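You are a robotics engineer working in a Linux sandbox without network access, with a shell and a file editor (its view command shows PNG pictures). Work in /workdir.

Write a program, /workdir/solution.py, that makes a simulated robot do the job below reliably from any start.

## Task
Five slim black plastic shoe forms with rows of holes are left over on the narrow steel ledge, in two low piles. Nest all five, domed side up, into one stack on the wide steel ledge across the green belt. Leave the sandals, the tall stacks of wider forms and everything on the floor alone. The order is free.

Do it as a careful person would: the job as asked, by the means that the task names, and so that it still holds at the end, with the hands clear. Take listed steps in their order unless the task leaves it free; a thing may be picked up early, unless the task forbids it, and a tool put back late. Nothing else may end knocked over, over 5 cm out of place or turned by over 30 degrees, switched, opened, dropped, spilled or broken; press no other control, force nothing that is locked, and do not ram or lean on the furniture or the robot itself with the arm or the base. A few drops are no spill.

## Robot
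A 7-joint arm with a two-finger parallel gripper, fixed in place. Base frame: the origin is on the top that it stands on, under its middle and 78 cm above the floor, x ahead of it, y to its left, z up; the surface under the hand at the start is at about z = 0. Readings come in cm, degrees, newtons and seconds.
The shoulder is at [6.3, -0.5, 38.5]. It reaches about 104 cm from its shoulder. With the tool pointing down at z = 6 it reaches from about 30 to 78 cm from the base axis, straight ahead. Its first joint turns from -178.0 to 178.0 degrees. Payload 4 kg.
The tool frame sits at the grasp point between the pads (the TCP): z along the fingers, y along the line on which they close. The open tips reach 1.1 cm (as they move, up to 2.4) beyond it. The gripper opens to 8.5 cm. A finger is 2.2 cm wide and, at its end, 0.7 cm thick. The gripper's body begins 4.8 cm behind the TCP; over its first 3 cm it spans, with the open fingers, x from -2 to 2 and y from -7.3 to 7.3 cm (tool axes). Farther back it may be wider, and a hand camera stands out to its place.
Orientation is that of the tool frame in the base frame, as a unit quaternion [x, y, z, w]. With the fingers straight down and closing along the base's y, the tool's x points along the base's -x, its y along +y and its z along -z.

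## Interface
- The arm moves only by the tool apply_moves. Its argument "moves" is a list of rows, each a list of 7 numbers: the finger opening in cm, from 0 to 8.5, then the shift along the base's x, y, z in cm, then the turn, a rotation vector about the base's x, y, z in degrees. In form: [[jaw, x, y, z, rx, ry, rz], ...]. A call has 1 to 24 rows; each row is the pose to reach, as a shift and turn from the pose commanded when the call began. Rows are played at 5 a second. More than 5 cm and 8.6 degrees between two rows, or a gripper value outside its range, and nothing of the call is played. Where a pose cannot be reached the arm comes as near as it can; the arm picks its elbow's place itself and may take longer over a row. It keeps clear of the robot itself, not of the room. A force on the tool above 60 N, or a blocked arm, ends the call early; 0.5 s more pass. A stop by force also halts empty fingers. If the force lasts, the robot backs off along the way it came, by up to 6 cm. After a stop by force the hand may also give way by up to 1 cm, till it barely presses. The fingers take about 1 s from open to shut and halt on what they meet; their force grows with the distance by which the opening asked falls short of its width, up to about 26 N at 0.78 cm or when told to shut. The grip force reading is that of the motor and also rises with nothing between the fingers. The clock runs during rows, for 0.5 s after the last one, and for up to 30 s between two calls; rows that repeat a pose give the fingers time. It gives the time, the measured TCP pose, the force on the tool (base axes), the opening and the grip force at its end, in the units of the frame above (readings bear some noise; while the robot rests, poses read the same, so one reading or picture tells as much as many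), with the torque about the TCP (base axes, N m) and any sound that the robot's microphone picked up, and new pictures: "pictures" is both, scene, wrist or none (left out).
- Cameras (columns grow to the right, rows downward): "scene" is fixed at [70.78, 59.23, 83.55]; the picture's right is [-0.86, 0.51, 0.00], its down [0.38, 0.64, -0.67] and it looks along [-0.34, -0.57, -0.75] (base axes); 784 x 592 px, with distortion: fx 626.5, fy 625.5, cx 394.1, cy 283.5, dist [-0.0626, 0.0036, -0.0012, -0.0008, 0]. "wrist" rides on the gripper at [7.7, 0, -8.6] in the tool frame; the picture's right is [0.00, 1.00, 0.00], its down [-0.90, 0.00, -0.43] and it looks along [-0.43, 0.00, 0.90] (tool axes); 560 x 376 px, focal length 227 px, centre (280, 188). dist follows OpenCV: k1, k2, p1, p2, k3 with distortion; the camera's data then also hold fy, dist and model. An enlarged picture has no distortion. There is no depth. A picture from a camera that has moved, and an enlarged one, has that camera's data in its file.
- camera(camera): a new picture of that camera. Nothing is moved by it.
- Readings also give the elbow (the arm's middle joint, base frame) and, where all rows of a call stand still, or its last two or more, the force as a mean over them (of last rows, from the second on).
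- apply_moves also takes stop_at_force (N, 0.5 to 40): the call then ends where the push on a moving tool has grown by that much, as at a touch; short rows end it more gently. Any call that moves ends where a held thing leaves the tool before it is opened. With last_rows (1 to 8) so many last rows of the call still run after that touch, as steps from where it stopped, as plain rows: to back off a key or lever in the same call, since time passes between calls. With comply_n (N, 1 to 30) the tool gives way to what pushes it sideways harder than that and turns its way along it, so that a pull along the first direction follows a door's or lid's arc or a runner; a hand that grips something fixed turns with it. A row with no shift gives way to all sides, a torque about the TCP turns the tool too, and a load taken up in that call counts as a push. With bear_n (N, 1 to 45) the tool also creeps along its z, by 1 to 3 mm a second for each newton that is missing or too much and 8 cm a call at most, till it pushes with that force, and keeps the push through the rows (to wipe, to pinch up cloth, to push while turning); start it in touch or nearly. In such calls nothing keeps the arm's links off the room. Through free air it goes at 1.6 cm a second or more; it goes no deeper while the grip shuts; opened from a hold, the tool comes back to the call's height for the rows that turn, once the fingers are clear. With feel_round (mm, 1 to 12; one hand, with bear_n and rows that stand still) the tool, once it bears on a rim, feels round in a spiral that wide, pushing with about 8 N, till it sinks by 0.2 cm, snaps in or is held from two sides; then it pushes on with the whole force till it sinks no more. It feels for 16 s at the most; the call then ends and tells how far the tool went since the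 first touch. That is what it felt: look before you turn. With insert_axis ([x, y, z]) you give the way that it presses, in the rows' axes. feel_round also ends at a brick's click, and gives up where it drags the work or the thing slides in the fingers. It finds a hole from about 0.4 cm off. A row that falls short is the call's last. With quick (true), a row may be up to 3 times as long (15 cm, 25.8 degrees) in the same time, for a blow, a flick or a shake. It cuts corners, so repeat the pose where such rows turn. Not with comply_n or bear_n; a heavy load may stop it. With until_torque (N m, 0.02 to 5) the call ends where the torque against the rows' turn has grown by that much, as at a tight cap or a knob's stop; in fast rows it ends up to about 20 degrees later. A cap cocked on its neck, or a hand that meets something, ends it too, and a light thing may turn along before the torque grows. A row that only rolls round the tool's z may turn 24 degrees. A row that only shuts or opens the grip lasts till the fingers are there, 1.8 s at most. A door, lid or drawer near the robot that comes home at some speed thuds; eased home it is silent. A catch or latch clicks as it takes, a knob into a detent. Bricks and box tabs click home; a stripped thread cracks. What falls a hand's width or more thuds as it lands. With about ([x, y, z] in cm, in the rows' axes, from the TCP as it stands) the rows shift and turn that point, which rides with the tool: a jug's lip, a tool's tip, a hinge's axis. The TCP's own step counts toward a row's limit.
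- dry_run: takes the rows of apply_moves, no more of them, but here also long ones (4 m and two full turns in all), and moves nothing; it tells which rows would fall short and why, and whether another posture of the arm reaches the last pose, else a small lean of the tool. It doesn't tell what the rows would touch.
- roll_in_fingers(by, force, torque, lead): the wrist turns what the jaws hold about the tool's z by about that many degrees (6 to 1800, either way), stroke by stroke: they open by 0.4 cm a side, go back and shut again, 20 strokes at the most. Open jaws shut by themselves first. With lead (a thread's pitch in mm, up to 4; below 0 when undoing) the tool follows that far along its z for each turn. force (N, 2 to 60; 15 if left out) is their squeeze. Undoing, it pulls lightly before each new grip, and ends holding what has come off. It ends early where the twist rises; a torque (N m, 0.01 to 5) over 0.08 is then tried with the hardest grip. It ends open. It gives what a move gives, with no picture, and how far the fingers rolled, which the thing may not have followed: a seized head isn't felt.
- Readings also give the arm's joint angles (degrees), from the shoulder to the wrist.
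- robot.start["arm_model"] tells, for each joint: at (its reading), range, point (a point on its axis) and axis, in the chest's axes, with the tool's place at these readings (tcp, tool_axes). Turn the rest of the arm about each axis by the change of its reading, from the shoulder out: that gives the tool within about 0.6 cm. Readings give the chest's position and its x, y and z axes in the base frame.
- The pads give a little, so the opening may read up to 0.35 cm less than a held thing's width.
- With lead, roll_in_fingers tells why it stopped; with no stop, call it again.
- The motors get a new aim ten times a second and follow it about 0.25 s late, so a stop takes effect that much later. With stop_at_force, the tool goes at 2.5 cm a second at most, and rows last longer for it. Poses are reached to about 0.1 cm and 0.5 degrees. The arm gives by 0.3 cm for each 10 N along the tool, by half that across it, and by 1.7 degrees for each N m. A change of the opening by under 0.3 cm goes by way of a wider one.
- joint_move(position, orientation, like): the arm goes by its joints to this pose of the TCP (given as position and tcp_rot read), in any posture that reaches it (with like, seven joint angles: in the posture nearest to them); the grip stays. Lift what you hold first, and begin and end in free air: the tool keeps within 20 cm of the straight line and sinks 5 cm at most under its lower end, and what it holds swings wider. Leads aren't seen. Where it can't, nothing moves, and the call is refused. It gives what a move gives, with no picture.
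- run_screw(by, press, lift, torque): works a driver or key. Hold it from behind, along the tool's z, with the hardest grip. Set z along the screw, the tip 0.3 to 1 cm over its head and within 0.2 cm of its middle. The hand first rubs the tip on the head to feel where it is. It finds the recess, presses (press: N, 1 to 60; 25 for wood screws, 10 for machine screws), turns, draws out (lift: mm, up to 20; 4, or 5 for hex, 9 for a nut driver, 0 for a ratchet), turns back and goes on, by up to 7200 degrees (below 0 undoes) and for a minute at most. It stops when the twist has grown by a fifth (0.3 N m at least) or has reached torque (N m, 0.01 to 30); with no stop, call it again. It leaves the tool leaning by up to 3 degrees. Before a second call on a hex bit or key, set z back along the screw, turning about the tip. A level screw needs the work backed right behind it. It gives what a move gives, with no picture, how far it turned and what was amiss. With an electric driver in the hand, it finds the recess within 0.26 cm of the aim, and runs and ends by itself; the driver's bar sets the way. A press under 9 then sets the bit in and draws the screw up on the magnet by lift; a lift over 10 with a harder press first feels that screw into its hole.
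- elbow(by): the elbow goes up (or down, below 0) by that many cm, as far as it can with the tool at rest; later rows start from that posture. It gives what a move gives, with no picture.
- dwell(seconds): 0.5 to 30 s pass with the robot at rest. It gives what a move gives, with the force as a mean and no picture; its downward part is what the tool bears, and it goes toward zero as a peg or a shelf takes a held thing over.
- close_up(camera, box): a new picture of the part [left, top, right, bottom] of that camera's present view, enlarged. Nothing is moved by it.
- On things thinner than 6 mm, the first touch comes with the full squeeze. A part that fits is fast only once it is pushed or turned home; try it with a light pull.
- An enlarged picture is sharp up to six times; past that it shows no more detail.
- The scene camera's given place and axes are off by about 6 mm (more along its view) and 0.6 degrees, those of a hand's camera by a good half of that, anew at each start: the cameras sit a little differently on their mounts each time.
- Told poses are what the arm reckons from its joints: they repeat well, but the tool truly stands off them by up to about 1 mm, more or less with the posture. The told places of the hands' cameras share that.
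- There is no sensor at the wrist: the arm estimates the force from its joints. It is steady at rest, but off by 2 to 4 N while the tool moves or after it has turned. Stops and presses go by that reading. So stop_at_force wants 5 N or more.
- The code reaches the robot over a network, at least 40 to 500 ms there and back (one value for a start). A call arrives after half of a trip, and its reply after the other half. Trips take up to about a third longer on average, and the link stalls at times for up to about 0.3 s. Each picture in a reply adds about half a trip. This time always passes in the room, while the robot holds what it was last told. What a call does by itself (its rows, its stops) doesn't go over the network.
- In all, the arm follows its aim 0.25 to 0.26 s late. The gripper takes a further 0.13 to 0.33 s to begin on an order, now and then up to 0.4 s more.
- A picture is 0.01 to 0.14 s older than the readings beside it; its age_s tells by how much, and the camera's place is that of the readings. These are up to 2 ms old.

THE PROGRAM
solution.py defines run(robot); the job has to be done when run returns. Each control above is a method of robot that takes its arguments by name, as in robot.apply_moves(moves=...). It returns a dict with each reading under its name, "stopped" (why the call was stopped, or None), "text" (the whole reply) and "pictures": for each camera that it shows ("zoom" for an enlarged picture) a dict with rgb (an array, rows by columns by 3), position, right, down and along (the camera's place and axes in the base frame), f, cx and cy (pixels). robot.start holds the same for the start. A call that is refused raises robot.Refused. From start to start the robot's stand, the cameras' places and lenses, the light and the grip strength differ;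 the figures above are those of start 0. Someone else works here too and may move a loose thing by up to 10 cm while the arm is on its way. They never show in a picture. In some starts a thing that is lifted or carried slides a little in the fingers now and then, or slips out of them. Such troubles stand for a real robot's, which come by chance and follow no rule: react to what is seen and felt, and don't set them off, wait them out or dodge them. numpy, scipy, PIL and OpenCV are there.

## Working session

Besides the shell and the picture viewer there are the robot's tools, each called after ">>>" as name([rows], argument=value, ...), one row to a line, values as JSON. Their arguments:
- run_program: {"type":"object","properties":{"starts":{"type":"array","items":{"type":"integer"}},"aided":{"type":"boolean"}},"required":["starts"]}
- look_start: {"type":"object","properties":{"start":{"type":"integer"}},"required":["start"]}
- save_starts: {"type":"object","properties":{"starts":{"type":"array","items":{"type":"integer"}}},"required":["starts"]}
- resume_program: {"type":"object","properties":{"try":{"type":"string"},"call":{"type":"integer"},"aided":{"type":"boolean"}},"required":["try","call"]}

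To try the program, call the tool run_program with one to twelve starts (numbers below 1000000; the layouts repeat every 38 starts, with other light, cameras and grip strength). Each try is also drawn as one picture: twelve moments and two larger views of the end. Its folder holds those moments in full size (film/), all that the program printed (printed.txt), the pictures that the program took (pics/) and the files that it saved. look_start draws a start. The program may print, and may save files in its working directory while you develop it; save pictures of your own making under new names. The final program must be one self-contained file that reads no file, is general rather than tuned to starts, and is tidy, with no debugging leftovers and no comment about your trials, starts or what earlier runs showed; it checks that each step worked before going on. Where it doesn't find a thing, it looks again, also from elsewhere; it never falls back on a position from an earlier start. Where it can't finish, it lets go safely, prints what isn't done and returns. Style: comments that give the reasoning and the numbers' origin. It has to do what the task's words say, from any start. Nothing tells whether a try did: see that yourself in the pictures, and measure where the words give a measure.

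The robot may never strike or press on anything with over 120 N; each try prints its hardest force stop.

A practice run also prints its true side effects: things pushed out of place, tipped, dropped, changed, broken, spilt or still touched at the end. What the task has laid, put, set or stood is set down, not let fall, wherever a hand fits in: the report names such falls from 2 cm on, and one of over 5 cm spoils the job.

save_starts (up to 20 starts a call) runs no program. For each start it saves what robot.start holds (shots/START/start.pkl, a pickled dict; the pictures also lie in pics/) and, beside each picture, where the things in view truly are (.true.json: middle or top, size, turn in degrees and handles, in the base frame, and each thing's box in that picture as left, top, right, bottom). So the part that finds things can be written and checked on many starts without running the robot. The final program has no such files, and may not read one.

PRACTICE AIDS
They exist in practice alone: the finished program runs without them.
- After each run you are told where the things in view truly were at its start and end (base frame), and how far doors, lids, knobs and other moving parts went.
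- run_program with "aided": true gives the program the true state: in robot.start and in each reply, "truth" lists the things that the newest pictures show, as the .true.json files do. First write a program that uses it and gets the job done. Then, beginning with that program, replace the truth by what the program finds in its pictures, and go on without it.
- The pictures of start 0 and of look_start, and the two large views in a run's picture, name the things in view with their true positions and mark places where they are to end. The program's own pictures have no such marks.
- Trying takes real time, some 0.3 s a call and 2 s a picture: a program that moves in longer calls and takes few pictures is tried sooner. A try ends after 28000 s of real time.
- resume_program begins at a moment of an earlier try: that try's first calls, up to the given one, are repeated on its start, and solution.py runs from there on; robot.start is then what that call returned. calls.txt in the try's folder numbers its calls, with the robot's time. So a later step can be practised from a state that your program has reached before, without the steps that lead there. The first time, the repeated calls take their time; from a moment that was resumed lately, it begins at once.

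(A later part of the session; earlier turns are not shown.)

```bash
cd /workdir; ls; wc -l solution.py; sed -n 1,420p solution.py
```

```text
dev
pics
runs
shots
solution.py
start0
1363 solution.py
"""Nest the five slim shoe forms into one stack on the wide steel ledge.

The hand camera first maps the belt, the two ledges and what stands on them. Forms are
found, counted and checked by fitting the outline of their known shape to the edges in
the pictures; a touch on the dome confirms each count. They are gripped by the rim and
carried one by one, low and round the sandals, so that one that slips has a short fall
onto flat ground. One that lies askew, hemmed in or on its back is first pinched or
pushed to a bare place, and there turned over if need be.

Lengths are in cm, angles in degrees, forces in N, all in the base frame.
"""
from contextlib import suppress
from itertools import cycle

import cv2
import numpy as np
from scipy import ndimage, sparse
from scipy.sparse.csgraph import dijkstra
from scipy.spatial.transform import Rotation

FORMS = 5

# ---------------------------------------------------------------- the forms

# The form's shape, measured in pictures from all sides. Its frame lies in the plane of the
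# rim, with y toward the toe and z toward the dome. Each row is a cross-section: y, half
# width at the rim, height of the dome, and the height at which the wall begins (the rear
# is open and overhangs).
SECTIONS = [(6.04, 0.34, 0.06, 0), (5.9, 0.89, 0.38, 0), (5.6, 1.45, 1.02, 0),
            (5.2, 1.92, 1.81, 0), (4.8, 2.2, 2.46, 0), (4.0, 2.73, 2.69, 0),
            (3.0, 3.1, 2.96, 0), (2.0, 3.38, 3.14, 0), (0.8, 3.55, 3.41, 0),
            (-0.5, 3.62, 3.61, 0), (-2.0, 3.69, 3.94, 0), (-3.42, 3.5, 4.16, 0),
            (-4.62, 3.38, 4.5, 2.21), (-6.07, 3.26, 4.64, 4.28)]
CURVE = 0.9, 0.36           # a wall runs as x / half width = (1 - (z / height) ** first) ** second
RIDGE_SLOPE = 11            # of the dome's top line, on which a form rests when it lies on its back
PITCH = 0.61                # what one more nested form adds to a pile's height
UP = np.array([0.0, 0.0, 1.0])


def form_shell():
    """Points on a form's outside, closer together where the wall bends into the dome."""
    points = []
    for y, half_width, top, low in SECTIONS:
        for z in low + (top - low) * np.array([0, 0.35, 0.6, 0.78, 0.9, 0.97, 1]):
            x = half_width * max(1 - (z / top) ** CURVE[0], 0) ** CURVE[1]
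            points += [(x, y, z), (-x, y, z)]
    return np.array(points)


SHELL = form_shell()


def dome_height(x, y):
    """The height of a form's outside over a place in its own frame."""
    along, half_widths, tops, _ = np.array(SECTIONS[::-1]).T
    out = (abs(x) / np.interp(y, along, half_widths)).clip(0, 1)
    return np.interp(y, along, tops) * (1 - out ** (1 / CURVE[1])) ** (1 / CURVE[0])


def wrap(angle):
    return (angle + 180.0) % 360.0 - 180.0


def unit(angle):
    """The level unit vector with that bearing."""
    return np.array([np.cos(np.radians(angle)), np.sin(np.radians(angle))])


def bearing(vector):
    return float(np.degrees(np.arctan2(vector[1], vector[0])))


def apart(a, b):
    """Distance of two places as seen from above."""
    return float(np.hypot(a[0] - b[0], a[1] - b[1]))


def rotation(vector):
    return Rotation.from_rotvec(vector, degrees=True).as_matrix()


def rotation_vector(matrix):
    return Rotation.from_matrix(matrix).as_rotvec(degrees=True)


class Pile:
    """One form or several nested ones: the lowest one's pose, and the top one's rise over it."""

    def __init__(self, place, axes, rise=0.0):
        self.place, self.axes, self.rise = np.array(place, float), axes, rise
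        self.tally = None       # after a fit, for each view: outline samples on an edge, and in sight

    @staticmethod
    def standing(place, heading, count=1):
        """A pile that stands domed side up, with its toe toward the heading."""
        return Pile([place[0], place[1], 0], rotation((heading - 90) * UP), (count - 1) * PITCH)

    @property
    def count(self):
        # Rounded up a little, as the belt lies 0.3 cm lower than the ledges.
        return max(1, int(self.rise / PITCH + 1.6))

    def with_count(self, count):
        """The same pile with that many forms."""
        return Pile(self.place, self.axes, (count - 1) * PITCH)

    def shifted(self, shift):
        return Pile(self.place + shift, self.axes, self.rise)

    def offset_from(self, other):
        """The farthest that any of its lowest form's points lies from the other's."""
        return np.linalg.norm(self.points() - other.points(), axis=1)[:len(SHELL)].max()

    @property
    def stands(self):
        """Whether it was taken to stand flat on the bench, as standing() makes it."""
        return self.axes[2, 2] > 0.99999 and self.place[2] == 0

    @property
    def on_back(self):
        return self.axes[2, 2] < -0.5

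    @property
    def heading(self):
        return bearing(self.axes[:, 1])

    @property
    def middle(self):
        return self.place + self.axes[:, 2] * (self.rise + SECTIONS[-1][2]) / 2

    def points(self):
        """The lowest form's shell, then the top one's."""
        return np.r_[SHELL, SHELL + self.rise * UP] @ self.axes.T + self.place


# ---------------------------------------------------------------- seeing

def tool_box(x, y, z):
    """The corners of a box."""
    return [(a, b, c) for a in x for b in y for c in z]


# The open hand as the robot's data sheet gives it (tool frame): its body and two fingers.
OPEN_HAND = [tool_box((-2, 2), (-7.3, 7.3), (-7.8, -4.8))] + [
    tool_box((-1.1, 1.1), (4.25 * side, 5.2 * side), (1.1,))
    + tool_box((-1.5, 1.5), (3.0 * side, 7.3 * side), (-4.8,))
    + tool_box((-1.5, 1.5), (7.0 * side,), (-2.5,)) for side in (-1, 1)]


class View:
    """A picture of the hand camera, and where it was taken from."""

    def __init__(self, reply, mount):
        picture = reply["pictures"]["wrist"]
        self.rgb, self.focal = picture["rgb"], picture["f"]
        self.centre = np.array([picture["cx"], picture["cy"]]) - 0.5
        self.told_origin = np.array(picture["position"])
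        self.told_axes = np.array([picture[name] for name in ("right", "down", "along")])
        self.tool = Rotation.from_quat(reply["tcp_rot"]).as_matrix()
        # Black is dark in every channel, while the belt and the sandals are not.
        self.value = cv2.GaussianBlur(self.rgb.max(axis=2).astype(np.float32), (0, 0), 0.6)
        # The fingers are as black as the forms, so they are masked, with 10 px to spare.
        self.clear = np.zeros(self.value.shape, np.uint8)
        self.clear[3:-3, 3:-3] = 1
        self.set_mount(mount)
        for part in OPEN_HAND:
            hull = cv2.convexHull(self.project(part @ self.tool.T + reply["position"])[0]).round().astype(np.int32)
            cv2.fillConvexPoly(self.clear, hull, 0)
            cv2.polylines(self.clear, [hull], True, 0, thickness=20)

    def set_mount(self, mount):
        """Allow for the camera's shift and turn on its mount (six numbers, tool frame)."""
        self.origin = self.told_origin + self.tool @ mount[:3]
        self.axes = self.told_axes @ rotation(self.tool @ mount[3:]).T

    def project(self, points):
        """Pixels and depths of points; those behind the camera land far off the picture."""
        seen = (points - self.origin) @ self.axes.T
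        depth = np.maximum(seen[..., 2], 0.5)
        return (seen[..., :2] / depth[..., None] * self.focal + self.centre).astype(np.float32), depth

    def covered_by(self, piles, pixels, margin):
        """Which pixels lie inside one of the piles' outlines, these being margin cm wider."""
        covered = np.zeros(pixels.shape[:-1], bool)
        for pile in piles:
            own, depth = self.project(pile.points())
            corners = cv2.convexHull(own)[:, 0]
            normals = outward(np.roll(corners, -1, axis=0) - corners)
            outside = (pixels @ normals.T - (corners * normals).sum(axis=1)).max(axis=-1)
            covered |= outside < margin * self.focal / depth.mean()
        return covered

    def shows(self, pixels):
        return sample(self.clear, pixels, cv2.INTER_NEAREST) > 0

    def outline(self, pile, samples):
        """Even steps round a pile's outline: points, outward normals in the picture, and
        for each point how much it belongs to the top form."""
        points = np.c_[pile.points(), np.repeat([0, 1], len(SHELL))]
        pixels = self.project(points[:, :3])[0]
        ring = cv2.convexHull(pixels, returnPoints=False)[:, 0]
        ring = np.r_[ring, ring[0]]
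        run = np.r_[0, np.cumsum(np.linalg.norm(np.diff(pixels[ring], axis=0), axis=1))]
        steps = (np.arange(samples) + 0.5) / samples * run[-1]
        on = np.stack([np.interp(steps, run, column) for column in points[ring].T], axis=1)
        normals = outward(np.diff(pixels[ring], axis=0)[np.searchsorted(run, steps) - 1])
        # Where the hull bridges the open rear (behind y = -3.3, and well under the dome), there is no edge.
        x, y, z = ((on[:, :3] - pile.place) @ pile.axes).T
        real = (y > -3.3) | (z - on[:, 3] * pile.rise > dome_height(0.95 * x, y) - 1.5)
        return on[real, :3], normals[real], on[real, 3]


def outward(sides):
    """The unit normals of a convex hull's sides."""
    return sides[:, ::-1] * [1, -1] / np.maximum(np.linalg.norm(sides, axis=1, keepdims=True), 1e-6)


def sample(image, pixels, how=cv2.INTER_LINEAR):
    """An image's values at an array of (column, row) places; 0 outside."""
    grid = np.asarray(pixels, np.float32)
    values = cv2.remap(image, grid.reshape(len(grid), -1, 2), None, how)
    return values.reshape(grid.shape[:-1] + image.shape[2:])


def edge_offsets(view, pixels, normals, reach):
    """Along each normal, the offset (px) of the best step from dark to light, and its contrast."""
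    steps = np.arange(-np.ceil(reach) - 3, np.ceil(reach) + 3.1, 0.5)
    profile = sample(view.value, pixels[:, None] + steps[:, None] * normals[:, None], cv2.INTER_CUBIC)
    slope = 2 * np.gradient(profile, axis=1)
    # The steel mirrors dark things as soft blurs; only what is sharper than 2 px counts.
    sharp = slope - ndimage.gaussian_filter1d(slope, 4, axis=1)
    inner = np.roll(profile, 3, axis=1)
    peak = (slope >= np.roll(slope, 1, axis=1)) & (slope >= np.roll(slope, -1, axis=1))
    # Relative to the dark side, so that the light doesn't matter; 15 grey levels keep grain from counting.
    contrast = np.where(peak & (abs(steps) <= reach), sharp / (inner + 15), 0).clip(0)
    top = np.argmax(np.sqrt(contrast) * (1.3 - (steps / reach) ** 2).clip(0), axis=1).clip(1, len(steps) - 2)
    # A parabola through the peak places it between the samples.
    rows = np.arange(len(top))
    before, at, after = (slope[rows, top + k] for k in (-1, 0, 1))
    between = (0.5 * (before - after) / np.minimum(before - 2 * at + after, -1e-6)).clip(-0.5, 0.5)
    return steps[top] + 0.5 * between, contrast[rows, top]


# How far a fit may move each of its numbers (one standard deviation): shift along x, y, z,
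# turn about x, y, z, and the rise of the top form.
UNCOUNTED = np.array([3, 3, 0, 0, 0, 30, 1.5])
STANDING = np.array([3, 3, 0, 0, 0, 30, 0])
LYING = np.array([3, 3, 3, 30, 30, 30, 0])
HELD = np.array([0.7, 0.7, 0.5, 6, 6, 2, 0])
# The camera sits about 0.3 cm and 0.35 degrees off its told place, says the data sheet.
MOUNT_PLAY = np.array([0.3, 0.3, 0.4, 0.35, 0.35, 0.35])
FAINT = 0.04                # least contrast of an edge; the picture's grain stays below it
SURE = 0.78                 # a wrong fit has under 0.7 of its outline on edges
NEAT = 0.9                  # a right one about 0.97, and 0.8 if a pile's top form is 0.8 cm off


def fit(views, guess, freedom, others=(), mount=None, reach=1.2):
    """Move a pile till its outline lies on the edges in all views (Gauss-Newton steps, with
    a search that narrows from reach to 0.25 cm). Black on black shows no edge, so the parts
    that overlap the other piles are left out. A mount that is given is refined in place."""
    pile = Pile(guess.place, guess.axes, guess.rise)
    play = np.r_[freedom, MOUNT_PLAY if mount is not None else np.zeros(6)]
    moved = np.r_[np.zeros(7), mount if mount is not None else np.zeros(6)]
    for within in np.geomspace(reach, 0.25, 8):
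        rows, misses, weights, tally = [], [], [], []
        for view in views:
            points, normals, upper = view.outline(pile, 80)
            pixels, depth = view.project(points)
            size = depth / view.focal
            offsets, contrast = edge_offsets(view, pixels, normals, max(within / size.mean(), 1.5))
            shown = view.shows(pixels) & ~view.covered_by(others, pixels, -0.05)
            # A point's shift along this vector moves its image along the normal.
            slant = (normals * (pixels - view.centre)).sum(axis=1) / view.focal
            across = np.c_[normals, -slant] @ view.axes
            rows.append(np.c_[across, np.radians(np.cross(points - pile.place, across)),
                              upper * (across @ pile.axes[:, 2]), -across @ view.tool,
                              -np.radians(np.cross(points - view.origin, across)) @ view.tool])
            misses.append(offsets * size)
            weights.append(shown * (contrast > FAINT) * np.minimum(contrast / 0.2, 1))
            # A hit is within 0.15 cm, which is how well the shape is known, or within a pixel.
            hits = shown & (contrast > FAINT) & (abs(offsets) < np.maximum(0.15 / size, 1))
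            tally.append((hits.sum(), shown.sum()))
        rows, misses = np.concatenate(rows) * play, np.concatenate(misses)
        # Far misses are mostly other things' edges. Neighbouring samples err together, so
        # each counts as if it were 0.2 cm unsure.
        weights = np.concatenate(weights) / (1 + (3 * misses / within) ** 2) / 0.2 ** 2
        step = play * np.linalg.solve(rows.T * weights @ rows + np.eye(13),
                                      rows.T * weights @ misses - moved / np.maximum(play, 1e-9))
        moved += step
        pile = Pile(pile.place + step[:3], rotation(step[3:6]) @ pile.axes, max(pile.rise + step[6], 0))
        if mount is not None:
            mount += step[7:]
            for view in views:
                view.set_mount(mount)
    pile.tally = np.array(tally)
    return pile


def support(*piles, views=2, least=32):
    """The share of fitted piles' joint outline that lies on edges, in the best few views: in
    another, something may stand in the way. Fewer than least samples in sight prove less."""
    hits, shown = sum(pile.tally for pile in piles).T
    return np.sort(hits / np.maximum(shown, least))[-views:].mean()


def search(views, shapes, radius, keep, others=()):
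    """Slide the given piles over the bench, up to radius from where they are, and return the
    few different ones whose outlines match best, moved to their best places."""
    steps = np.arange(-radius, radius + 0.1, 0.4)
    shifts = np.array([(x, y, 0) for x in steps for y in steps if np.hypot(x, y) <= radius], np.float32)
    scores = np.zeros((len(shapes), len(shifts)))
    for view in views:
        blur = 0.2 * view.focal / view.project(shapes[0].place)[1]      # half a step
        pixels = np.stack(np.meshgrid(*map(np.arange, view.value.shape[::-1])), axis=-1).astype(np.float32)
        usable = view.shows(pixels) & ~view.covered_by(others, pixels, 0.2)
        usable = ndimage.minimum_filter(usable, int(4 * blur) + 1)
        down, right = np.gradient(cv2.GaussianBlur(np.log(view.value + 15), (0, 0), blur))
        slopes = (2 * blur * usable[..., None] * np.stack([right, down], axis=-1)).astype(np.float32)
        for score, shape in zip(scores, shapes):
            points, normals, _ = view.outline(shape, 32)
            lighter = np.einsum("psk,pk->ps", sample(slopes, view.project(points[:, None] + shifts)[0]), normals)
            # Capped, so that a whole faint outline beats a short stretch of a strong edge.
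            score += np.sqrt(lighter.clip(0, 0.3)).sum(axis=0)
    # Guesses within 1.5 cm of each other would end in the same fit.
    found = []
    for k in np.argsort(-scores.max(axis=1)):
        pile = shapes[k].shifted(shifts[np.argmax(scores[k])])
        if len(found) < keep and all(pile.offset_from(other) > 1.5 for other in found):
            found.append(pile)
    return found


def all_headings(place, count):
    """Standing piles at every 10 degrees: the nearest one's ends are off by 0.5 cm at most."""
    return [Pile.standing(place, heading, count) for heading in range(0, 360, 10)]


def all_attitudes(place, rolls, lift=0.0):
    """Single forms with all headings, rolled about their length, and that far over the bench."""
    turns = [rotation([-RIDGE_SLOPE * abs(roll) / 180, 0, 0]) @ rotation([0, roll, 0]) for roll in rolls]
    forms = [Pile(form.place, form.axes @ turn) for form in all_headings(place, 1) for turn in turns]
    return [form.shifted((lift - form.points()[:, 2].min()) * UP) for form in forms]


def find_standing(view, place, radius, count, freedom):
    """The standing pile that fits best within radius of a place."""
    guesses = search([view], all_headings(place, count), radius, keep=5)
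    return max((fit([view], guess, freedom) for guess in guesses), key=support)


def count_by_sight(views, pile, others=(), most=FORMS):
    """A standing pile with the count that fits best; that takes views from its sides."""
    return max((fit(views, pile.with_count(count), STANDING, others) for count in range(1, most + 1)),
               key=lambda pile: support(pile, views=3))


def explain(views, place, known):
    """What best explains the outline at a place where no neat pile stands: a pile that is hard to
    see, a form that leans or lies on its back, or a form that lies askew on a pile. The freer
    a guess, the better it has to fit: each option has a handicap on its support."""
    most = FORMS - sum(pile.count for pile in known)
    # One form alone, in any attitude.
    options = [(0.04, fit(views, fit(views, form, LYING, known, reach=2), LYING, known))
               for form in search(views, all_attitudes(place, range(-135, 181, 45)), 7, 5, known)]
    for guess in search(views, all_headings(place, 2), 8, 3, known):
        pile = count_by_sight(views, guess, known, most)
        options.append((0, pile))
        if most == 1:
            continue
        # A form on that pile: hanging off either side, or level but 1 cm ahead or behind. The two hide
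        # each other, so they are fitted in turn.
        level = pile.with_count(1).shifted((pile.rise / 2 + 0.5) * UP)
        tops = search(views, all_attitudes(pile.place, (-35, 0, 35), 0.5), 10, 4, known + [pile])
        for form in tops + [level.shifted(ahead * pile.axes[:, 1]) for ahead in (-1, 1)]:
            base = pile.with_count(max(pile.count - 1, 1))
            form = fit(views, form, LYING, known + [base], reach=2)
            base = count_by_sight(views, base, known + [form], most - 1)
            form = fit(views, form, LYING, known + [base])
            options.append((0.06, fit(views, base, STANDING, known + [form], reach=0.5), form))
    # Nothing sinks into the bench or floats higher than a sandal, and no pile is there twice.
    options = [(handicap, piles) for handicap, *piles in options
               if -0.8 < piles[-1].points()[:, 2].min() < 6 and support(*piles) > SURE
               and all(apart(pile.middle, other.middle) > 2 for pile in piles for other in known)]
    if not options:
        return []
    *below, form = max(options, key=lambda option: support(*option[1], views=3) - option[0])[1]
    level = max(round(form.place[2] / PITCH), 0)      # how many forms fit under it
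    # A form in line with the pile under it is nested; the open rear leaves it some play toward the toe.
    if below and level and form.offset_from(below[0].shifted(level * PITCH * UP)) < 0.8:
        return [below[0].with_count(max(level + 1, below[0].count))]
    # A level form stands on the bench or tops a pile. On the step between belt and ledge it tilts
    # by up to 5 degrees, and is gripped all the same.
    if form.axes[2, 2] > np.cos(np.radians(5.5)) and (level == 0 or not below):
        form = Pile.standing(form.place, form.heading, form.count + level)
    return below + [form]
# ---------------------------------------------------------------- the bench

AXIS = np.array([6.0, 0.0])         # the arm's first joint, under its shoulder
# The map has cells of 1 cm and covers all that the arm reaches; its axes are x and y.
CELLS = np.stack(np.meshgrid(np.arange(-105.0, 116), np.arange(-110.0, 111), [0.0], indexing="ij"), axis=-1)[:, :, 0]
RADIUS = np.linalg.norm(CELLS[..., :2] - AXIS, axis=-1)
# The hand keeps to this sector: farther round, posts rise from the bench that the map doesn't hold.
FRONT = CELLS[..., 0] - AXIS[0] > RADIUS * np.cos(np.radians(65))
SANDAL_HEIGHT, TALL_HEIGHT = 7.6, 16.0      # measured, the second on the tall stacks of wider forms
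BLUE = 0.5                  # a sandal's blue tint is 0.7 and more, that of steel and belt under 0.3
LOAD_RADIUS = 7.5           # a held form with the fingers round it, from the form's middle
OPEN_RADIUS = 8.5           # the same with open fingers
HAND_RADIUS = 13.0          # the same with the camera, which passes over sandals but not over tall things
AHEAD = 15.5                # a form this far ahead of the stack leaves room for the open hand
PUSH = 6.0                  # half a form's length: enough to get it off another one
LOW = 2.5                   # a carried form's clearance: enough for it to slide and tip a little in the grip


class Unfinished(Exception):
    """The job can't go on; the message says why."""


def cell_of(place):
    index = np.round(np.asarray(place)[..., :2] - CELLS[0, 0, :2]).astype(int).clip(0, len(CELLS) - 1)
    return index[..., 0], index[..., 1]
```

```bash
cd /workdir; sed -n 420,900p solution.py
```

```text
    return index[..., 0], index[..., 1]


def azimuth(place):
    """A place's bearing from the arm's axis."""
    return bearing(np.asarray(place)[:2] - AXIS)


def distance_to(mask):
    return ndimage.distance_transform_edt(~mask) if mask.any() else np.full(mask.shape, np.inf)


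def footprint(pile):
    """The cells that a pile covers."""
    mask = np.zeros(RADIUS.shape, np.uint8)
    cv2.fillConvexPoly(mask, cv2.convexHull(np.stack(cell_of(pile.points())[::-1], axis=1).astype(np.int32)), 1)
    return mask > 0


def from_above(view, points, slant=1.3):
    """A view's log colours at points of the bench's top, and which of them it shows, within
    a circle of slant times the camera's height."""
    pixels, _ = view.project(points)
    colours = np.log(cv2.GaussianBlur(view.rgb.astype(np.float32), (0, 0), 1.0) + 8)
    steep = np.linalg.norm((points - view.origin)[..., :2], axis=-1) < slant * view.origin[2]
    return sample(colours, pixels), view.shows(pixels) & steep


def tint(colours, channel):
    """By how much one channel of log colours stands out over the other two."""
    return 1.5 * (colours[..., channel] - colours.mean(axis=-1))


def line_direction(views):
    """The bearing across the bench: the one along which its long straight edges pile up best."""
    places, slopes = [], []
    for view in views:
        colours, shown = from_above(view, CELLS)
        slope = np.stack(np.gradient(colours.mean(axis=-1)), axis=-1)
        size = np.linalg.norm(slope, axis=-1)
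        # An edge changes the brightness by over 4 % a cm; the sandals' stripes don't count.
        edge = ndimage.binary_erosion(shown) & (size > 0.04) & (distance_to(tint(colours, 2) > BLUE) > 3)
        places.append(CELLS[edge][:, :2])
        slopes.append(slope[edge] / size[edge, None])
    places, slopes = np.concatenate(places), np.concatenate(slopes)
    return max(np.arange(0, 180, 0.25), key=lambda angle: np.sum(np.bincount(
        (places @ unit(angle) + 200).astype(int), (slopes @ unit(angle)) ** 3) ** 2))


class Bench:
    """Where the belt and the ledges run, and what stands on them."""

    def __init__(self, views):
        angle = line_direction(views)
        ruler = np.arange(-110, 110, 0.5)
        across, along = np.r_[unit(angle), 0], np.r_[unit(angle + 90), 0]
        strips = [from_above(view, ruler[::2, None, None] * along + ruler[:, None] * across) for view in views]
        colours, shown = (np.concatenate(part) for part in zip(*strips))
        hidden = ~shown | (tint(colours, 2) > BLUE)
        colours = np.ma.array(colours, mask=np.repeat(hidden[..., None], 3, axis=-1))

        def step(image, gap):
            """The median change over each line along the bench; 0 where under 40 cm of it are seen."""
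            change = np.roll(image, -gap, axis=1) - np.roll(image, gap, axis=1)
            return np.ma.median(change, axis=0).filled(0) * (change.count(axis=0) > 40)

        # The belt is the band at which it gets greener and, 15 to 60 cm on, less green again.
        greener = step(tint(colours, 1), 2)
        width = ruler - ruler[:, None]
        score = np.sqrt(greener.clip(0)[:, None] * (-greener).clip(0)) * (width > 15) * (width < 60)
        if score.max() < 0.01:
            raise Unfinished("the green belt isn't seen")
        belt = ruler[list(np.unravel_index(np.argmax(score), score.shape))]
        # Each ledge ends at the strongest line that runs 10 to 45 cm beside the belt.
        line = abs(step(colours.mean(axis=-1), 1)) + 3 * abs(step(tint(colours, 1), 1))
        ends = [ruler[np.argmax(line * (out > 10) * (out < 45))] for out in (belt[0] - ruler, ruler - belt[1])]
        narrow, wide = sorted([(ends[0], belt[0]), (belt[1], ends[1])], key=lambda band: band[1] - band[0])
        position = CELLS @ across
        # For each cell, how far it lies inside each band; below 0 is outside.
        self.narrow, self.wide, self.belt, self.top = (
            np.minimum(position - low, high - position) for low, high in (narrow, wide, belt, ends))
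        # Forms can lie anywhere on the top that is in reach, but the arm's own black stand isn't one.
        self.ground = FRONT & (self.top > -2) & (RADIUS > 25) & (RADIUS < 98)
        # Cells with sandals, with tall things and with pale things, and those that some view has shown.
        self.sandals, self.tall, self.busy, self.seen = np.zeros((4,) + RADIUS.shape, bool)

    def update(self, views, piles, slant=1.3):
        """Map the things on the bench anew where these views show it. A thing hides the ground
        behind it, so a cell is taken only if it looks so in all views that show it."""
        taken = np.ones((3,) + RADIUS.shape, bool)
        covered = np.zeros(RADIUS.shape, bool)
        for view in views:
            colours, shown = from_above(view, CELLS, slant)
            steel = shown & (self.top > 1) & (self.belt < -1)
            if not steel.any():
                continue
            colours = colours - np.median(colours[steel], axis=0)       # against the light and its colour cast
            sandal = ndimage.binary_fill_holes(ndimage.binary_closing(tint(colours, 2) > BLUE, iterations=2))
            sandal = ndimage.binary_propagation(ndimage.binary_opening(sandal), mask=sandal)    # less blue glints
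            other = steel & (distance_to(sandal) > 2) & ~view.covered_by(piles, view.project(CELLS)[0], 2)
            # Whatever else is on the steel counts as tall if it has about a third of its brightness
            # or less, or one channel 1.6 times as bright as another.
            dark, coloured = colours.max(axis=-1) < -1.0, np.ptp(colours, axis=-1) > 0.5
            tall = ndimage.binary_closing(other & (dark | coloured), iterations=2)
            # Bare steel is smooth. Many edges close together are a pale thing, such as a control box.
            edges = abs(ndimage.laplace(colours.mean(axis=-1))) > 0.15
            edges &= ndimage.binary_erosion(other, iterations=2)
            busy = ndimage.uniform_filter(edges.astype(float), 7) > 0.2
            taken &= np.array([sandal, ndimage.binary_opening(tall), busy]) | ~shown
            covered |= shown
        for layer, new in zip((self.sandals, self.tall, self.busy), taken):
            layer[covered] = (new & (self.top > -2))[covered]
        self.seen |= covered

    def travel_costs(self, piles):
        """For a form's middle at each cell: what a cm of way costs, as cm of free way, and the
        height to keep. That is 1 to 1.5 cm over a thing, for the form may sag in the grip."""
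        cost = np.ones(RADIUS.shape)
        height = np.full(RADIUS.shape, LOW)
        things = [(self.sandals, SANDAL_HEIGHT + 1.5)]
        things += [(footprint(pile), pile.points()[:, 2].max() + 1.0) for pile in piles]
        for mask, over in things:
            room = distance_to(mask) - LOAD_RADIUS
            # A form that slips over a thing tumbles, the worse the higher, so even a long way round
            # is the better one. Where there is room, the way keeps 5 cm more.
            cost += 6 * over * (room < 0) + 3 * (1 - room / 5).clip(0, 1) ** 2
            height = np.maximum(height, over * (room < 0))
        # Tall and unknown things can't be passed over at all.
        room = distance_to(self.tall | self.busy | (~self.seen & (self.top > 0))) - HAND_RADIUS
        cost += (3 * (1 - room).clip(0)) ** 1.5
        # Keep a form's length off the bench's rim: the floor is out of reach.
        cost += 4 * (8 - self.top).clip(0, 15) + 0.5 * (12 - self.top).clip(0, 4)
        # The tool points straight down from 30 to 78 cm; beyond that it leans ever more.
        cost += 20 * (31 - RADIUS).clip(0) + 0.15 * (RADIUS - 76).clip(0) + 20 * (RADIUS - 92).clip(0)
        return cost, height

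    def ways_from(self, start, piles):
        """For each cell: the cost of the cheapest way there, the cell before it, and the height to keep."""
        cost, height = self.travel_costs(piles)
        index = np.arange(cost.size).reshape(cost.shape)
        inner = index[2:-2, 2:-2].ravel()
        hops = [(0, 1), (1, 0), (1, 1), (1, -1), (1, 2), (2, 1), (1, -2), (2, -1)]
        ends = [inner + a * cost.shape[1] + b for a, b in hops]
        weights = [np.hypot(*hop) * (cost.flat[inner] + cost.flat[end]) / 2 for hop, end in zip(hops, ends)]
        graph = sparse.csr_matrix((np.concatenate(weights), (np.tile(inner, len(hops)), np.concatenate(ends))),
                                  shape=(cost.size, cost.size))
        total, before = dijkstra(graph, directed=False, indices=index[cell_of(start)], return_predecessors=True)
        return total.reshape(cost.shape), before, height

    def route(self, start, goal, piles):
        """The cheapest way for a held form, in steps of 1 cm: x, y, and the height of its lowest point."""
        _, before, height = self.ways_from(start, piles)
        chain = [np.ravel_multi_index(cell_of(goal), height.shape)]
        while before[chain[-1]] >= 0:
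            chain.append(before[chain[-1]])
        way = np.array([start[:2], *CELLS.reshape(-1, 3)[chain[-2:0:-1], :2], goal[:2]])
        run = np.r_[0, np.cumsum(np.linalg.norm(np.diff(way, axis=0), axis=1))]
        steps = np.linspace(0, run[-1], int(run[-1]) + 2)
        way = np.stack([np.interp(steps, run, column) for column in way.T], axis=1)
        way[1:-1] = ndimage.gaussian_filter1d(way, 1.5, axis=0, mode="nearest")[1:-1]
        # The height changes by 1.5 cm a step at most, and always outside the thing that asks for it.
        return np.c_[way, (height[cell_of(way)] - 1.5 * abs(steps - steps[:, None])).max(axis=1)]

    def room(self, piles):
        """For each cell, the distance to the nearest thing. Tall ones count as 2.5 cm wider, for the camera."""
        low = np.any([self.sandals] + [footprint(pile) for pile in piles], axis=0)
        return np.minimum(distance_to(low), distance_to(self.tall) - 2.5)

    def way_out(self, start, others):
        """The direction in which a push brings a form to the most room: off the bench's rim,
        into easy reach, and not up the step from the belt to a ledge."""
        ways = np.array([np.r_[unit(angle), 0] for angle in range(0, 360, 15)])
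        here, ends = cell_of(start), cell_of(start + PUSH * ways)
        climbs = (self.belt[here] > -4) & (self.belt[ends] < min(self.belt[here], 5))
        merit = self.room(others)[ends].clip(0, OPEN_RADIUS + 1) + 2 * self.top[ends].clip(max=7) - 3 * climbs
        # From 34 to 70 cm out, the hand takes a form with any heading.
        return ways[np.argmax(merit - (34 - RADIUS[ends]).clip(0) - (RADIUS[ends] - 70).clip(0))]

    def bare_place(self, start, piles, for_stack=False):
        """A bare place with a short way to it. One for the stack lies in the middle of the wide
        ledge, in easy reach, and has room for a second form on the arm's side of it."""
        total = self.ways_from(start, piles)[0]
        room = np.minimum(self.room(piles), distance_to(self.busy | ~self.seen))
        # The whole form is on the bench, and not across the step at the belt's edge.
        good = FRONT & (self.top > 7) & (abs(self.belt) > 5) & (RADIUS > 34) & (RADIUS < 80)
        good &= room > OPEN_RADIUS + 1
        if for_stack:
            ahead = CELLS[..., :2] - AHEAD * (CELLS[..., :2] - AXIS) / RADIUS.clip(1)[..., None]
            # From 47 to 60 cm out the hand points straight down both at the stack and ahead of it.
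            good &= (self.wide > 8) & (RADIUS > 47) & (RADIUS < 60)
            good &= self.room([])[cell_of(ahead)] > OPEN_RADIUS + 1
            total = total - 4 * self.wide - 4 * room.clip(0, 20)
        if not good.any():
            raise Unfinished("no bare place to set a form down is in reach")
        place = CELLS[np.unravel_index(np.argmin(np.where(good, total, np.inf)), total.shape)]
        return Pile.standing(place, azimuth(place) + 180)

    def turning_place(self, start, piles):
        """A bare place and a heading for turning a form over. The hand leans out low beyond both
        its ends, with the wrist about 25 cm off; at the toe's end it can't lean away from the arm."""
        room = np.minimum(self.room(piles), distance_to(self.busy | (~self.seen & (self.top > 0))))
        total = self.ways_from(start, piles)[0] - 4 * room.clip(0, 15) - 4 * self.top.clip(0, 15)
        for_wrist = (FRONT | (self.top < 0)) & (CELLS[..., 0] > AXIS[0]) & (RADIUS > 30) & (RADIUS < 69)
        for_wrist &= distance_to(self.tall) > HAND_RADIUS
        options = []
        for heading in range(0, 360, 15):
            # Places along the heading: three that the low hand sweeps, and the wrist's two.
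            *low, rear, toe = (cell_of(CELLS[..., :2] + ahead * unit(heading)) for ahead in (-9, 2, 13, -24, 28))
            good = (self.top > 8) & (RADIUS > 34) & (RADIUS < 75) & (RADIUS[toe] < RADIUS[rear] + 15)
            good &= np.all([room[cell] > OPEN_RADIUS for cell in low], axis=0) & for_wrist[rear] & for_wrist[toe]
            cost = np.where(good, total, np.inf)
            options.append((cost.min(), heading, CELLS.reshape(-1, 3)[np.argmin(cost)]))
        cost, heading, place = min(options)
        if np.isinf(cost):
            raise Unfinished("there is no room to turn a form over")
        return Pile.standing(place, heading)

    def suits_stack(self, pile):
        """Whether more forms can be nested on a pile where it stands: wholly on the wide ledge,
        with its toe toward the arm, and with reach and room for the hand ahead of it."""
        cell, ahead = cell_of(pile.place), cell_of(pile.place + AHEAD * pile.axes[:, 1])
        return (pile.stands and self.wide[cell] > 6 and RADIUS[cell] < 70 and 29 < RADIUS[ahead] < 70
                and self.top[ahead] > 5 and self.room([])[ahead] > LOAD_RADIUS
                and abs(wrap(pile.heading - azimuth(pile.place))) > 110)


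def dark_spots(view, region):
    """Places in a region of the map where the view shows something dark of a form's size."""
    colours, shown = from_above(view, CELLS + 2 * UP)
    # Closing with a square wider than a form gives the ground's brightness, be it steel or belt.
    value = ndimage.median_filter(np.where(shown, colours.max(axis=-1), 9), 3)
    darkness = (ndimage.grey_closing(value, 13) - value).clip(0, 0.6) * shown * (tint(colours, 2) < BLUE)
    darkness = ndimage.gaussian_filter(darkness, 2.2)       # over about a form's width
    return CELLS[(darkness == ndimage.maximum_filter(darkness, 7)) & (darkness > 0.12) & region & shown]


def find_piles(views, region, known):
    """All standing piles with their middle in a region of the map, besides the known ones. These
    are guesses from single views, so a little less is asked of them; two are at least 5 cm apart."""
    found = list(known)
    for view in views:
        for spot in dark_spots(view, region):
            if all(apart(spot, other.place) > 4 for other in found):
                pile = find_standing(view, spot, 5, 2, UNCOUNTED)
                if (support(pile) > 0.75 and pile.count <= FORMS + 1 and region[cell_of(pile.place)]
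                        and all(apart(pile.place, other.place) > 5 for other in found)):
                    found.append(pile)
    return found[len(known):]

# ---------------------------------------------------------------- the arm

SHOULDER = np.r_[AXIS, 38.5]
WRIST = 30.95               # from the wrist's centre to the TCP, by the arm's model
REACH = 72.0                # from the shoulder to the wrist's centre, with the elbow still a little bent
OVERHEAD = SHOULDER + 42 * UP       # the elbow's place with the upper arm upright
FOREARM = 31.4              # from the elbow to the wrist's centre
CAMERA = np.array([7.7, 0, -8.6])       # the hand camera's place in the tool frame
CAMERA_TILT = 25.5          # it looks toward the fingers by this much
HIGH = 24.0                 # the empty hand travels at this height, well over the tall stacks (16 cm)
OPEN = 8.5
# The grip is at its full force 0.8 cm short of a thing's width. Shutting no farther than this
# keeps the tips from coming down on the dome of a form that has just slipped out.
SQUEEZE = 2.4
TOUCH = 6.0                 # the force reading errs by up to 4 N while the arm moves


def hand(heading, lean=(0, 0)):
    """Tool axes with the camera looking toward heading, and the fingers down but for a lean
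    (a level vector, as long as its angle)."""
    return rotation([lean[1], -lean[0], 0]) @ rotation(heading * UP) @ np.diag([-1.0, 1, -1])


def heading_and_lean(axes):
    """The reverse of hand()."""
    fingers = axes[:, 2]
    lean = np.degrees(np.arccos(np.clip(-fingers[2], -1, 1))) * unit(bearing(fingers))
    return bearing(-(rotation([-lean[1], lean[0], 0]) @ axes)[:, 0]), lean


def in_reach(place, axes):
    """Whether the arm takes a pose with ease. Too near is bad as well: where the upper arm passes
    upright, the first joint spins to its stop. 6 cm more than the forearm keep it 8 degrees off."""
    wrist = place - WRIST * axes[:, 2]
    return np.linalg.norm(wrist - SHOULDER) <= REACH and np.linalg.norm(wrist - OVERHEAD) > FOREARM + 6


def leaned(pivot, place, axes):
    """A tool pose, leaned outward or inward about a pivot as far as the arm's reach asks for."""
    for angle in sorted(np.arange(-30, 60, 0.5), key=abs):
        turn = rotation(angle * np.r_[unit(azimuth(pivot) - 90), 0])
        pose = pivot + turn @ (place - pivot), turn @ axes
        if in_reach(*pose):
            return pose
    raise Unfinished("a place is out of the arm's reach")


def clear_of(mask, height, place, axes):
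    """Whether the open hand and its camera keep, at a pose, over a cell away from mapped things of that height."""
    housing = CAMERA + tool_box((2.5,), (-2.5, 2.5), (1,))      # its outer, lower edge
    points = place + np.concatenate(OPEN_HAND + [housing]) @ axes.T
    return (distance_to(mask)[cell_of(points[points[:, 2] < height])] > 1).all()


class Arm:
    """Moves to poses in the base frame; a pose is the TCP's place and the tool's axes."""

    def __init__(self, robot):
        self.robot, self.jaw = robot, OPEN
        self.take(robot.start)

    def take(self, reply):
        self.reply, self.width = reply, reply["gripper_width"]
        self.place = np.array(reply["position"], float)
        self.axes = Rotation.from_quat(reply["tcp_rot"]).as_matrix()

    def call(self, control, **arguments):
        try:
            self.take(getattr(self.robot, control)(**arguments))
        except self.robot.Refused as reason:
            raise Unfinished(f"the robot refused a move ({reason})") from None

    @property
    def holding(self):
        """Whether something keeps the fingers apart; empty ones reach their aim within 0.1 cm."""
        return self.width > self.jaw + 0.2 and "left the tool" not in (self.reply["stopped"] or "")

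    def move(self, poses, step=4.0, picture=False, **options):
        """Go through the poses on straight lines, in rows within the limits of 5 cm and 8.6 degrees.
        Tells whether it got there, with all it held."""
        rows, (place, axes) = [], (self.place, self.axes)
        for next_place, next_axes in poses:
            shift, turn = next_place - place, rotation_vector(next_axes @ axes.T)
            count = int(max(1, np.ceil(np.linalg.norm(shift) / step), np.ceil(np.linalg.norm(turn) / 7.5)))
            rows += [(place + shift * t, rotation(turn * t) @ axes) for t in np.arange(1, count + 1) / count]
            place, axes = next_place, next_axes
        if picture:
            rows.append(rows[-1])       # the arm lags, and a picture is older than its readings
        was_holding = self.holding
        while rows:
            # 22 rows turn by under 180 degrees, so their rotation vectors don't flip.
            part, rows = rows[:22], rows[22:]
            moves = [[self.jaw, *(place - self.place), *rotation_vector(axes @ self.axes.T)] for place, axes in part]
            if picture and not rows:
                options["pictures"] = "wrist"
            self.call("apply_moves", moves=np.round(moves, 3).tolist(), **options)
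            short = np.linalg.norm(self.place - part[-1][0]) > 0.9      # more than the arm's lag and give
            if short or self.reply["stopped"] or (was_holding and not self.holding):
                return False
        return True

    def rise(self, height):
        return self.move([(self.place + height * UP, self.axes)])

    def feel(self, place, step=0.3):
        """Go slowly toward a place, up to the first touch. Tells whether there was one."""
        return not self.move([(place, self.axes)], step, stop_at_force=TOUCH)

    def fingers(self, jaw):
        self.jaw = jaw
        self.call("apply_moves", moves=[[jaw, 0, 0, 0, 0, 0, 0]] * 3)       # the gripper starts late

    def wrist_turn(self, place, axes):
        """By how much the heading has to change, the way round that spares the last joint its
        end stop. That joint reads about 180 + heading - azimuth."""
        swing = wrap(azimuth(place - WRIST * axes[:, 2]) - azimuth(self.place - WRIST * self.axes[:, 2]))
        joint = self.reply["joint angles"][6]
        turn = heading_and_lean(axes)[0] - heading_and_lean(self.axes)[0]
        return wrap(joint + turn - swing) - joint + swing

    def travel(self, place, axes, picture=False):
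        """Take the empty hand to a pose: up, round the arm's axis above all things, and down."""
        turn = self.wrist_turn(place, axes)
        poses = []
        if apart(place, self.place) > 7 or abs(turn) > 15:      # a small correction goes the straight way
            (heading, lean), end_lean = heading_and_lean(self.axes), heading_and_lean(axes)[1]
            first, last = (np.array([apart(p, AXIS), azimuth(p), max(p[2], HIGH)]) for p in (self.place, place))
            length = np.linalg.norm((last - first) * [1, np.radians(max(first[0], last[0])), 1])
            for t in np.linspace(0, 1, int(max(length / 3.7, np.hypot(turn, apart(lean, end_lean)) / 7)) + 2):
                radius, angle, z = first + (last - first) * t
                point = np.r_[AXIS + radius * unit(angle), z]
                poses.append(leaned(point, point, hand(heading + turn * t, lean + (end_lean - lean) * t)))
        if not self.move(poses + [(place, axes)], picture=picture):
            raise Unfinished("the arm didn't get where it was sent")

    def raise_elbow(self):
        """The elbow drifts sideways over many moves; up high it is clear of everything."""
        out = unit(azimuth(self.place - WRIST * self.axes[:, 2]) + 90)
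        if abs((np.array(self.reply["elbow"][:2]) - AXIS) @ out) > 12:
            self.call("elbow", by=15)


# ---------------------------------------------------------------- the job

# The grip, in the form's frame: at its widest part, with the finger tips just under its rim.
# Lower forms stay behind then, and the pads press on the rim, not on the sloping wall.
GRIP = np.array([0, -1.8, 1.3])
RIM_WIDTH = 7.4             # at the grip
TOE = 7.8                   # from the grip to the tip of the toe
BACK_HEIGHT = 3.75          # of the rim at the grip, when a form lies on its back
TIP_GROWTH = 0.35           # gripping tips reach this much farther than open ones
ASTRIDE = 2.5               # at this opening the finger tips sit on both sides of a dome's ridge
PINCH = 2.3                 # this far under the ridge, a finger still fits between two forms that touch
STAND_OFF = 9.5             # this far back from a grip, the open tips are higher than a sandal
# To turn a form over, the hand leans first with the camera under it, which leaves that 2 cm
# over the bench, and then the other way. That is 105 degrees; the form's tipping point is at 96.
LEANS = 45, -60
# The azimuths of a first look over the bench, and those of a second one from between them.
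SWEEPS = np.linspace(50, -50, 5), np.linspace(-37.5, 37.5, 4)
PATIENCE = 6                # tries at one place: two each of gripping, pinching and pushing


def finger_tips(opening):
    """The tips' inner corners in the tool frame; they reach 1.1 cm when open and 2.4 cm when shut."""
    return np.array(tool_box((-1.1, 1.1), (-opening / 2, opening / 2), (2.4 - 1.3 * (opening / OPEN) ** 2,)))


def grip_pose(pile):
    """The tool pose that takes a pile's top form by its rim: the fingers close across it, and come
    from as nearly above as the arm's reach allows. None if that would be over 35 degrees off, or
    if the form leans by over 20 degrees, where the hand's wide side would meet the bench."""
    if pile.axes[2, 2] < np.cos(np.radians(20)):
        return None
    place = pile.place + pile.axes @ (GRIP + pile.rise * UP)
    choices = pile.axes @ hand(90) @ rotation(np.arange(-55, 56)[:, None] * [0, 1, 0])
    for axes in sorted(choices[choices[:, 2, 2] < -np.cos(np.radians(35))], key=lambda axes: axes[2, 2]):
        # No tip goes under the bench's top.
        raised = place - UP * min((place + finger_tips(RIM_WIDTH) @ axes.T)[:, 2].min(), 0)
        if in_reach(raised, axes) and in_reach(raised - STAND_OFF * axes[:, 2], axes):
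            return raised, axes
    return None


def pinch_pose(pile):
    """The tool pose that pinches whatever side of a pile's top form is up, and the form's width there."""
    x = np.linspace(-RIM_WIDTH / 2, RIM_WIDTH / 2, 75)
    section = np.c_[x, np.full_like(x, GRIP[1]), dome_height(x, GRIP[1]) + pile.rise] @ pile.axes.T + pile.place
    axes = leaned(section.mean(axis=0), section.mean(axis=0), hand(pile.heading))[1]
    points = section @ axes     # the cross-section at the grip, in the tool's axes
    depth = points[:, 2].min() + PINCH
    left, *_, right = sorted(points[points[:, 2] < depth], key=lambda point: point[1])
    width = right[1] - left[1]
    return axes @ np.r_[(left + right)[:2] / 2, depth - finger_tips(width)[0, 2]], axes, width


def dome_pose(pile):
    """The tool pose with the finger tips on the middle of a pile's dome."""
    top = np.r_[pile.middle[:2], pile.points()[:, 2].max() - 1.1]       # by SECTIONS, the rear is that much higher
    return leaned(top, top + finger_tips(ASTRIDE)[0, 2] * UP, hand(pile.heading))


def pose_with(held, form):
    """The tool pose that puts a held form (given in the tool frame) at a pose."""
    axes = form.axes @ held.axes.T
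    return form.place - axes @ held.place, axes


class Job:
    """What is known of the bench and the forms, and the steps that get the forms nested."""

    def __init__(self, robot):
        self.arm = Arm(robot)
        self.mount, self.calibrated = np.zeros(6), False
        self.piles = []         # all forms that are known and not in the hand
        self.bench = None
        self.counted = None     # the pile that was last counted by touch
        self.tries = []         # where the hand has tried in vain since it last delivered a form
        self.doubts = 0         # how often in a row a picture spoke against nesting

    # ------------------------------------------------------------ what is where

    def swap(self, old, new):
        self.piles = self.besides(old) + ([new] if new else [])
        return new

    def besides(self, pile):
        return [other for other in self.piles if other is not pile]

    @property
    def stack(self):
        """The pile that the others are nested on, if there is one yet."""
        return max(filter(self.bench.suits_stack, self.piles), default=None,
```

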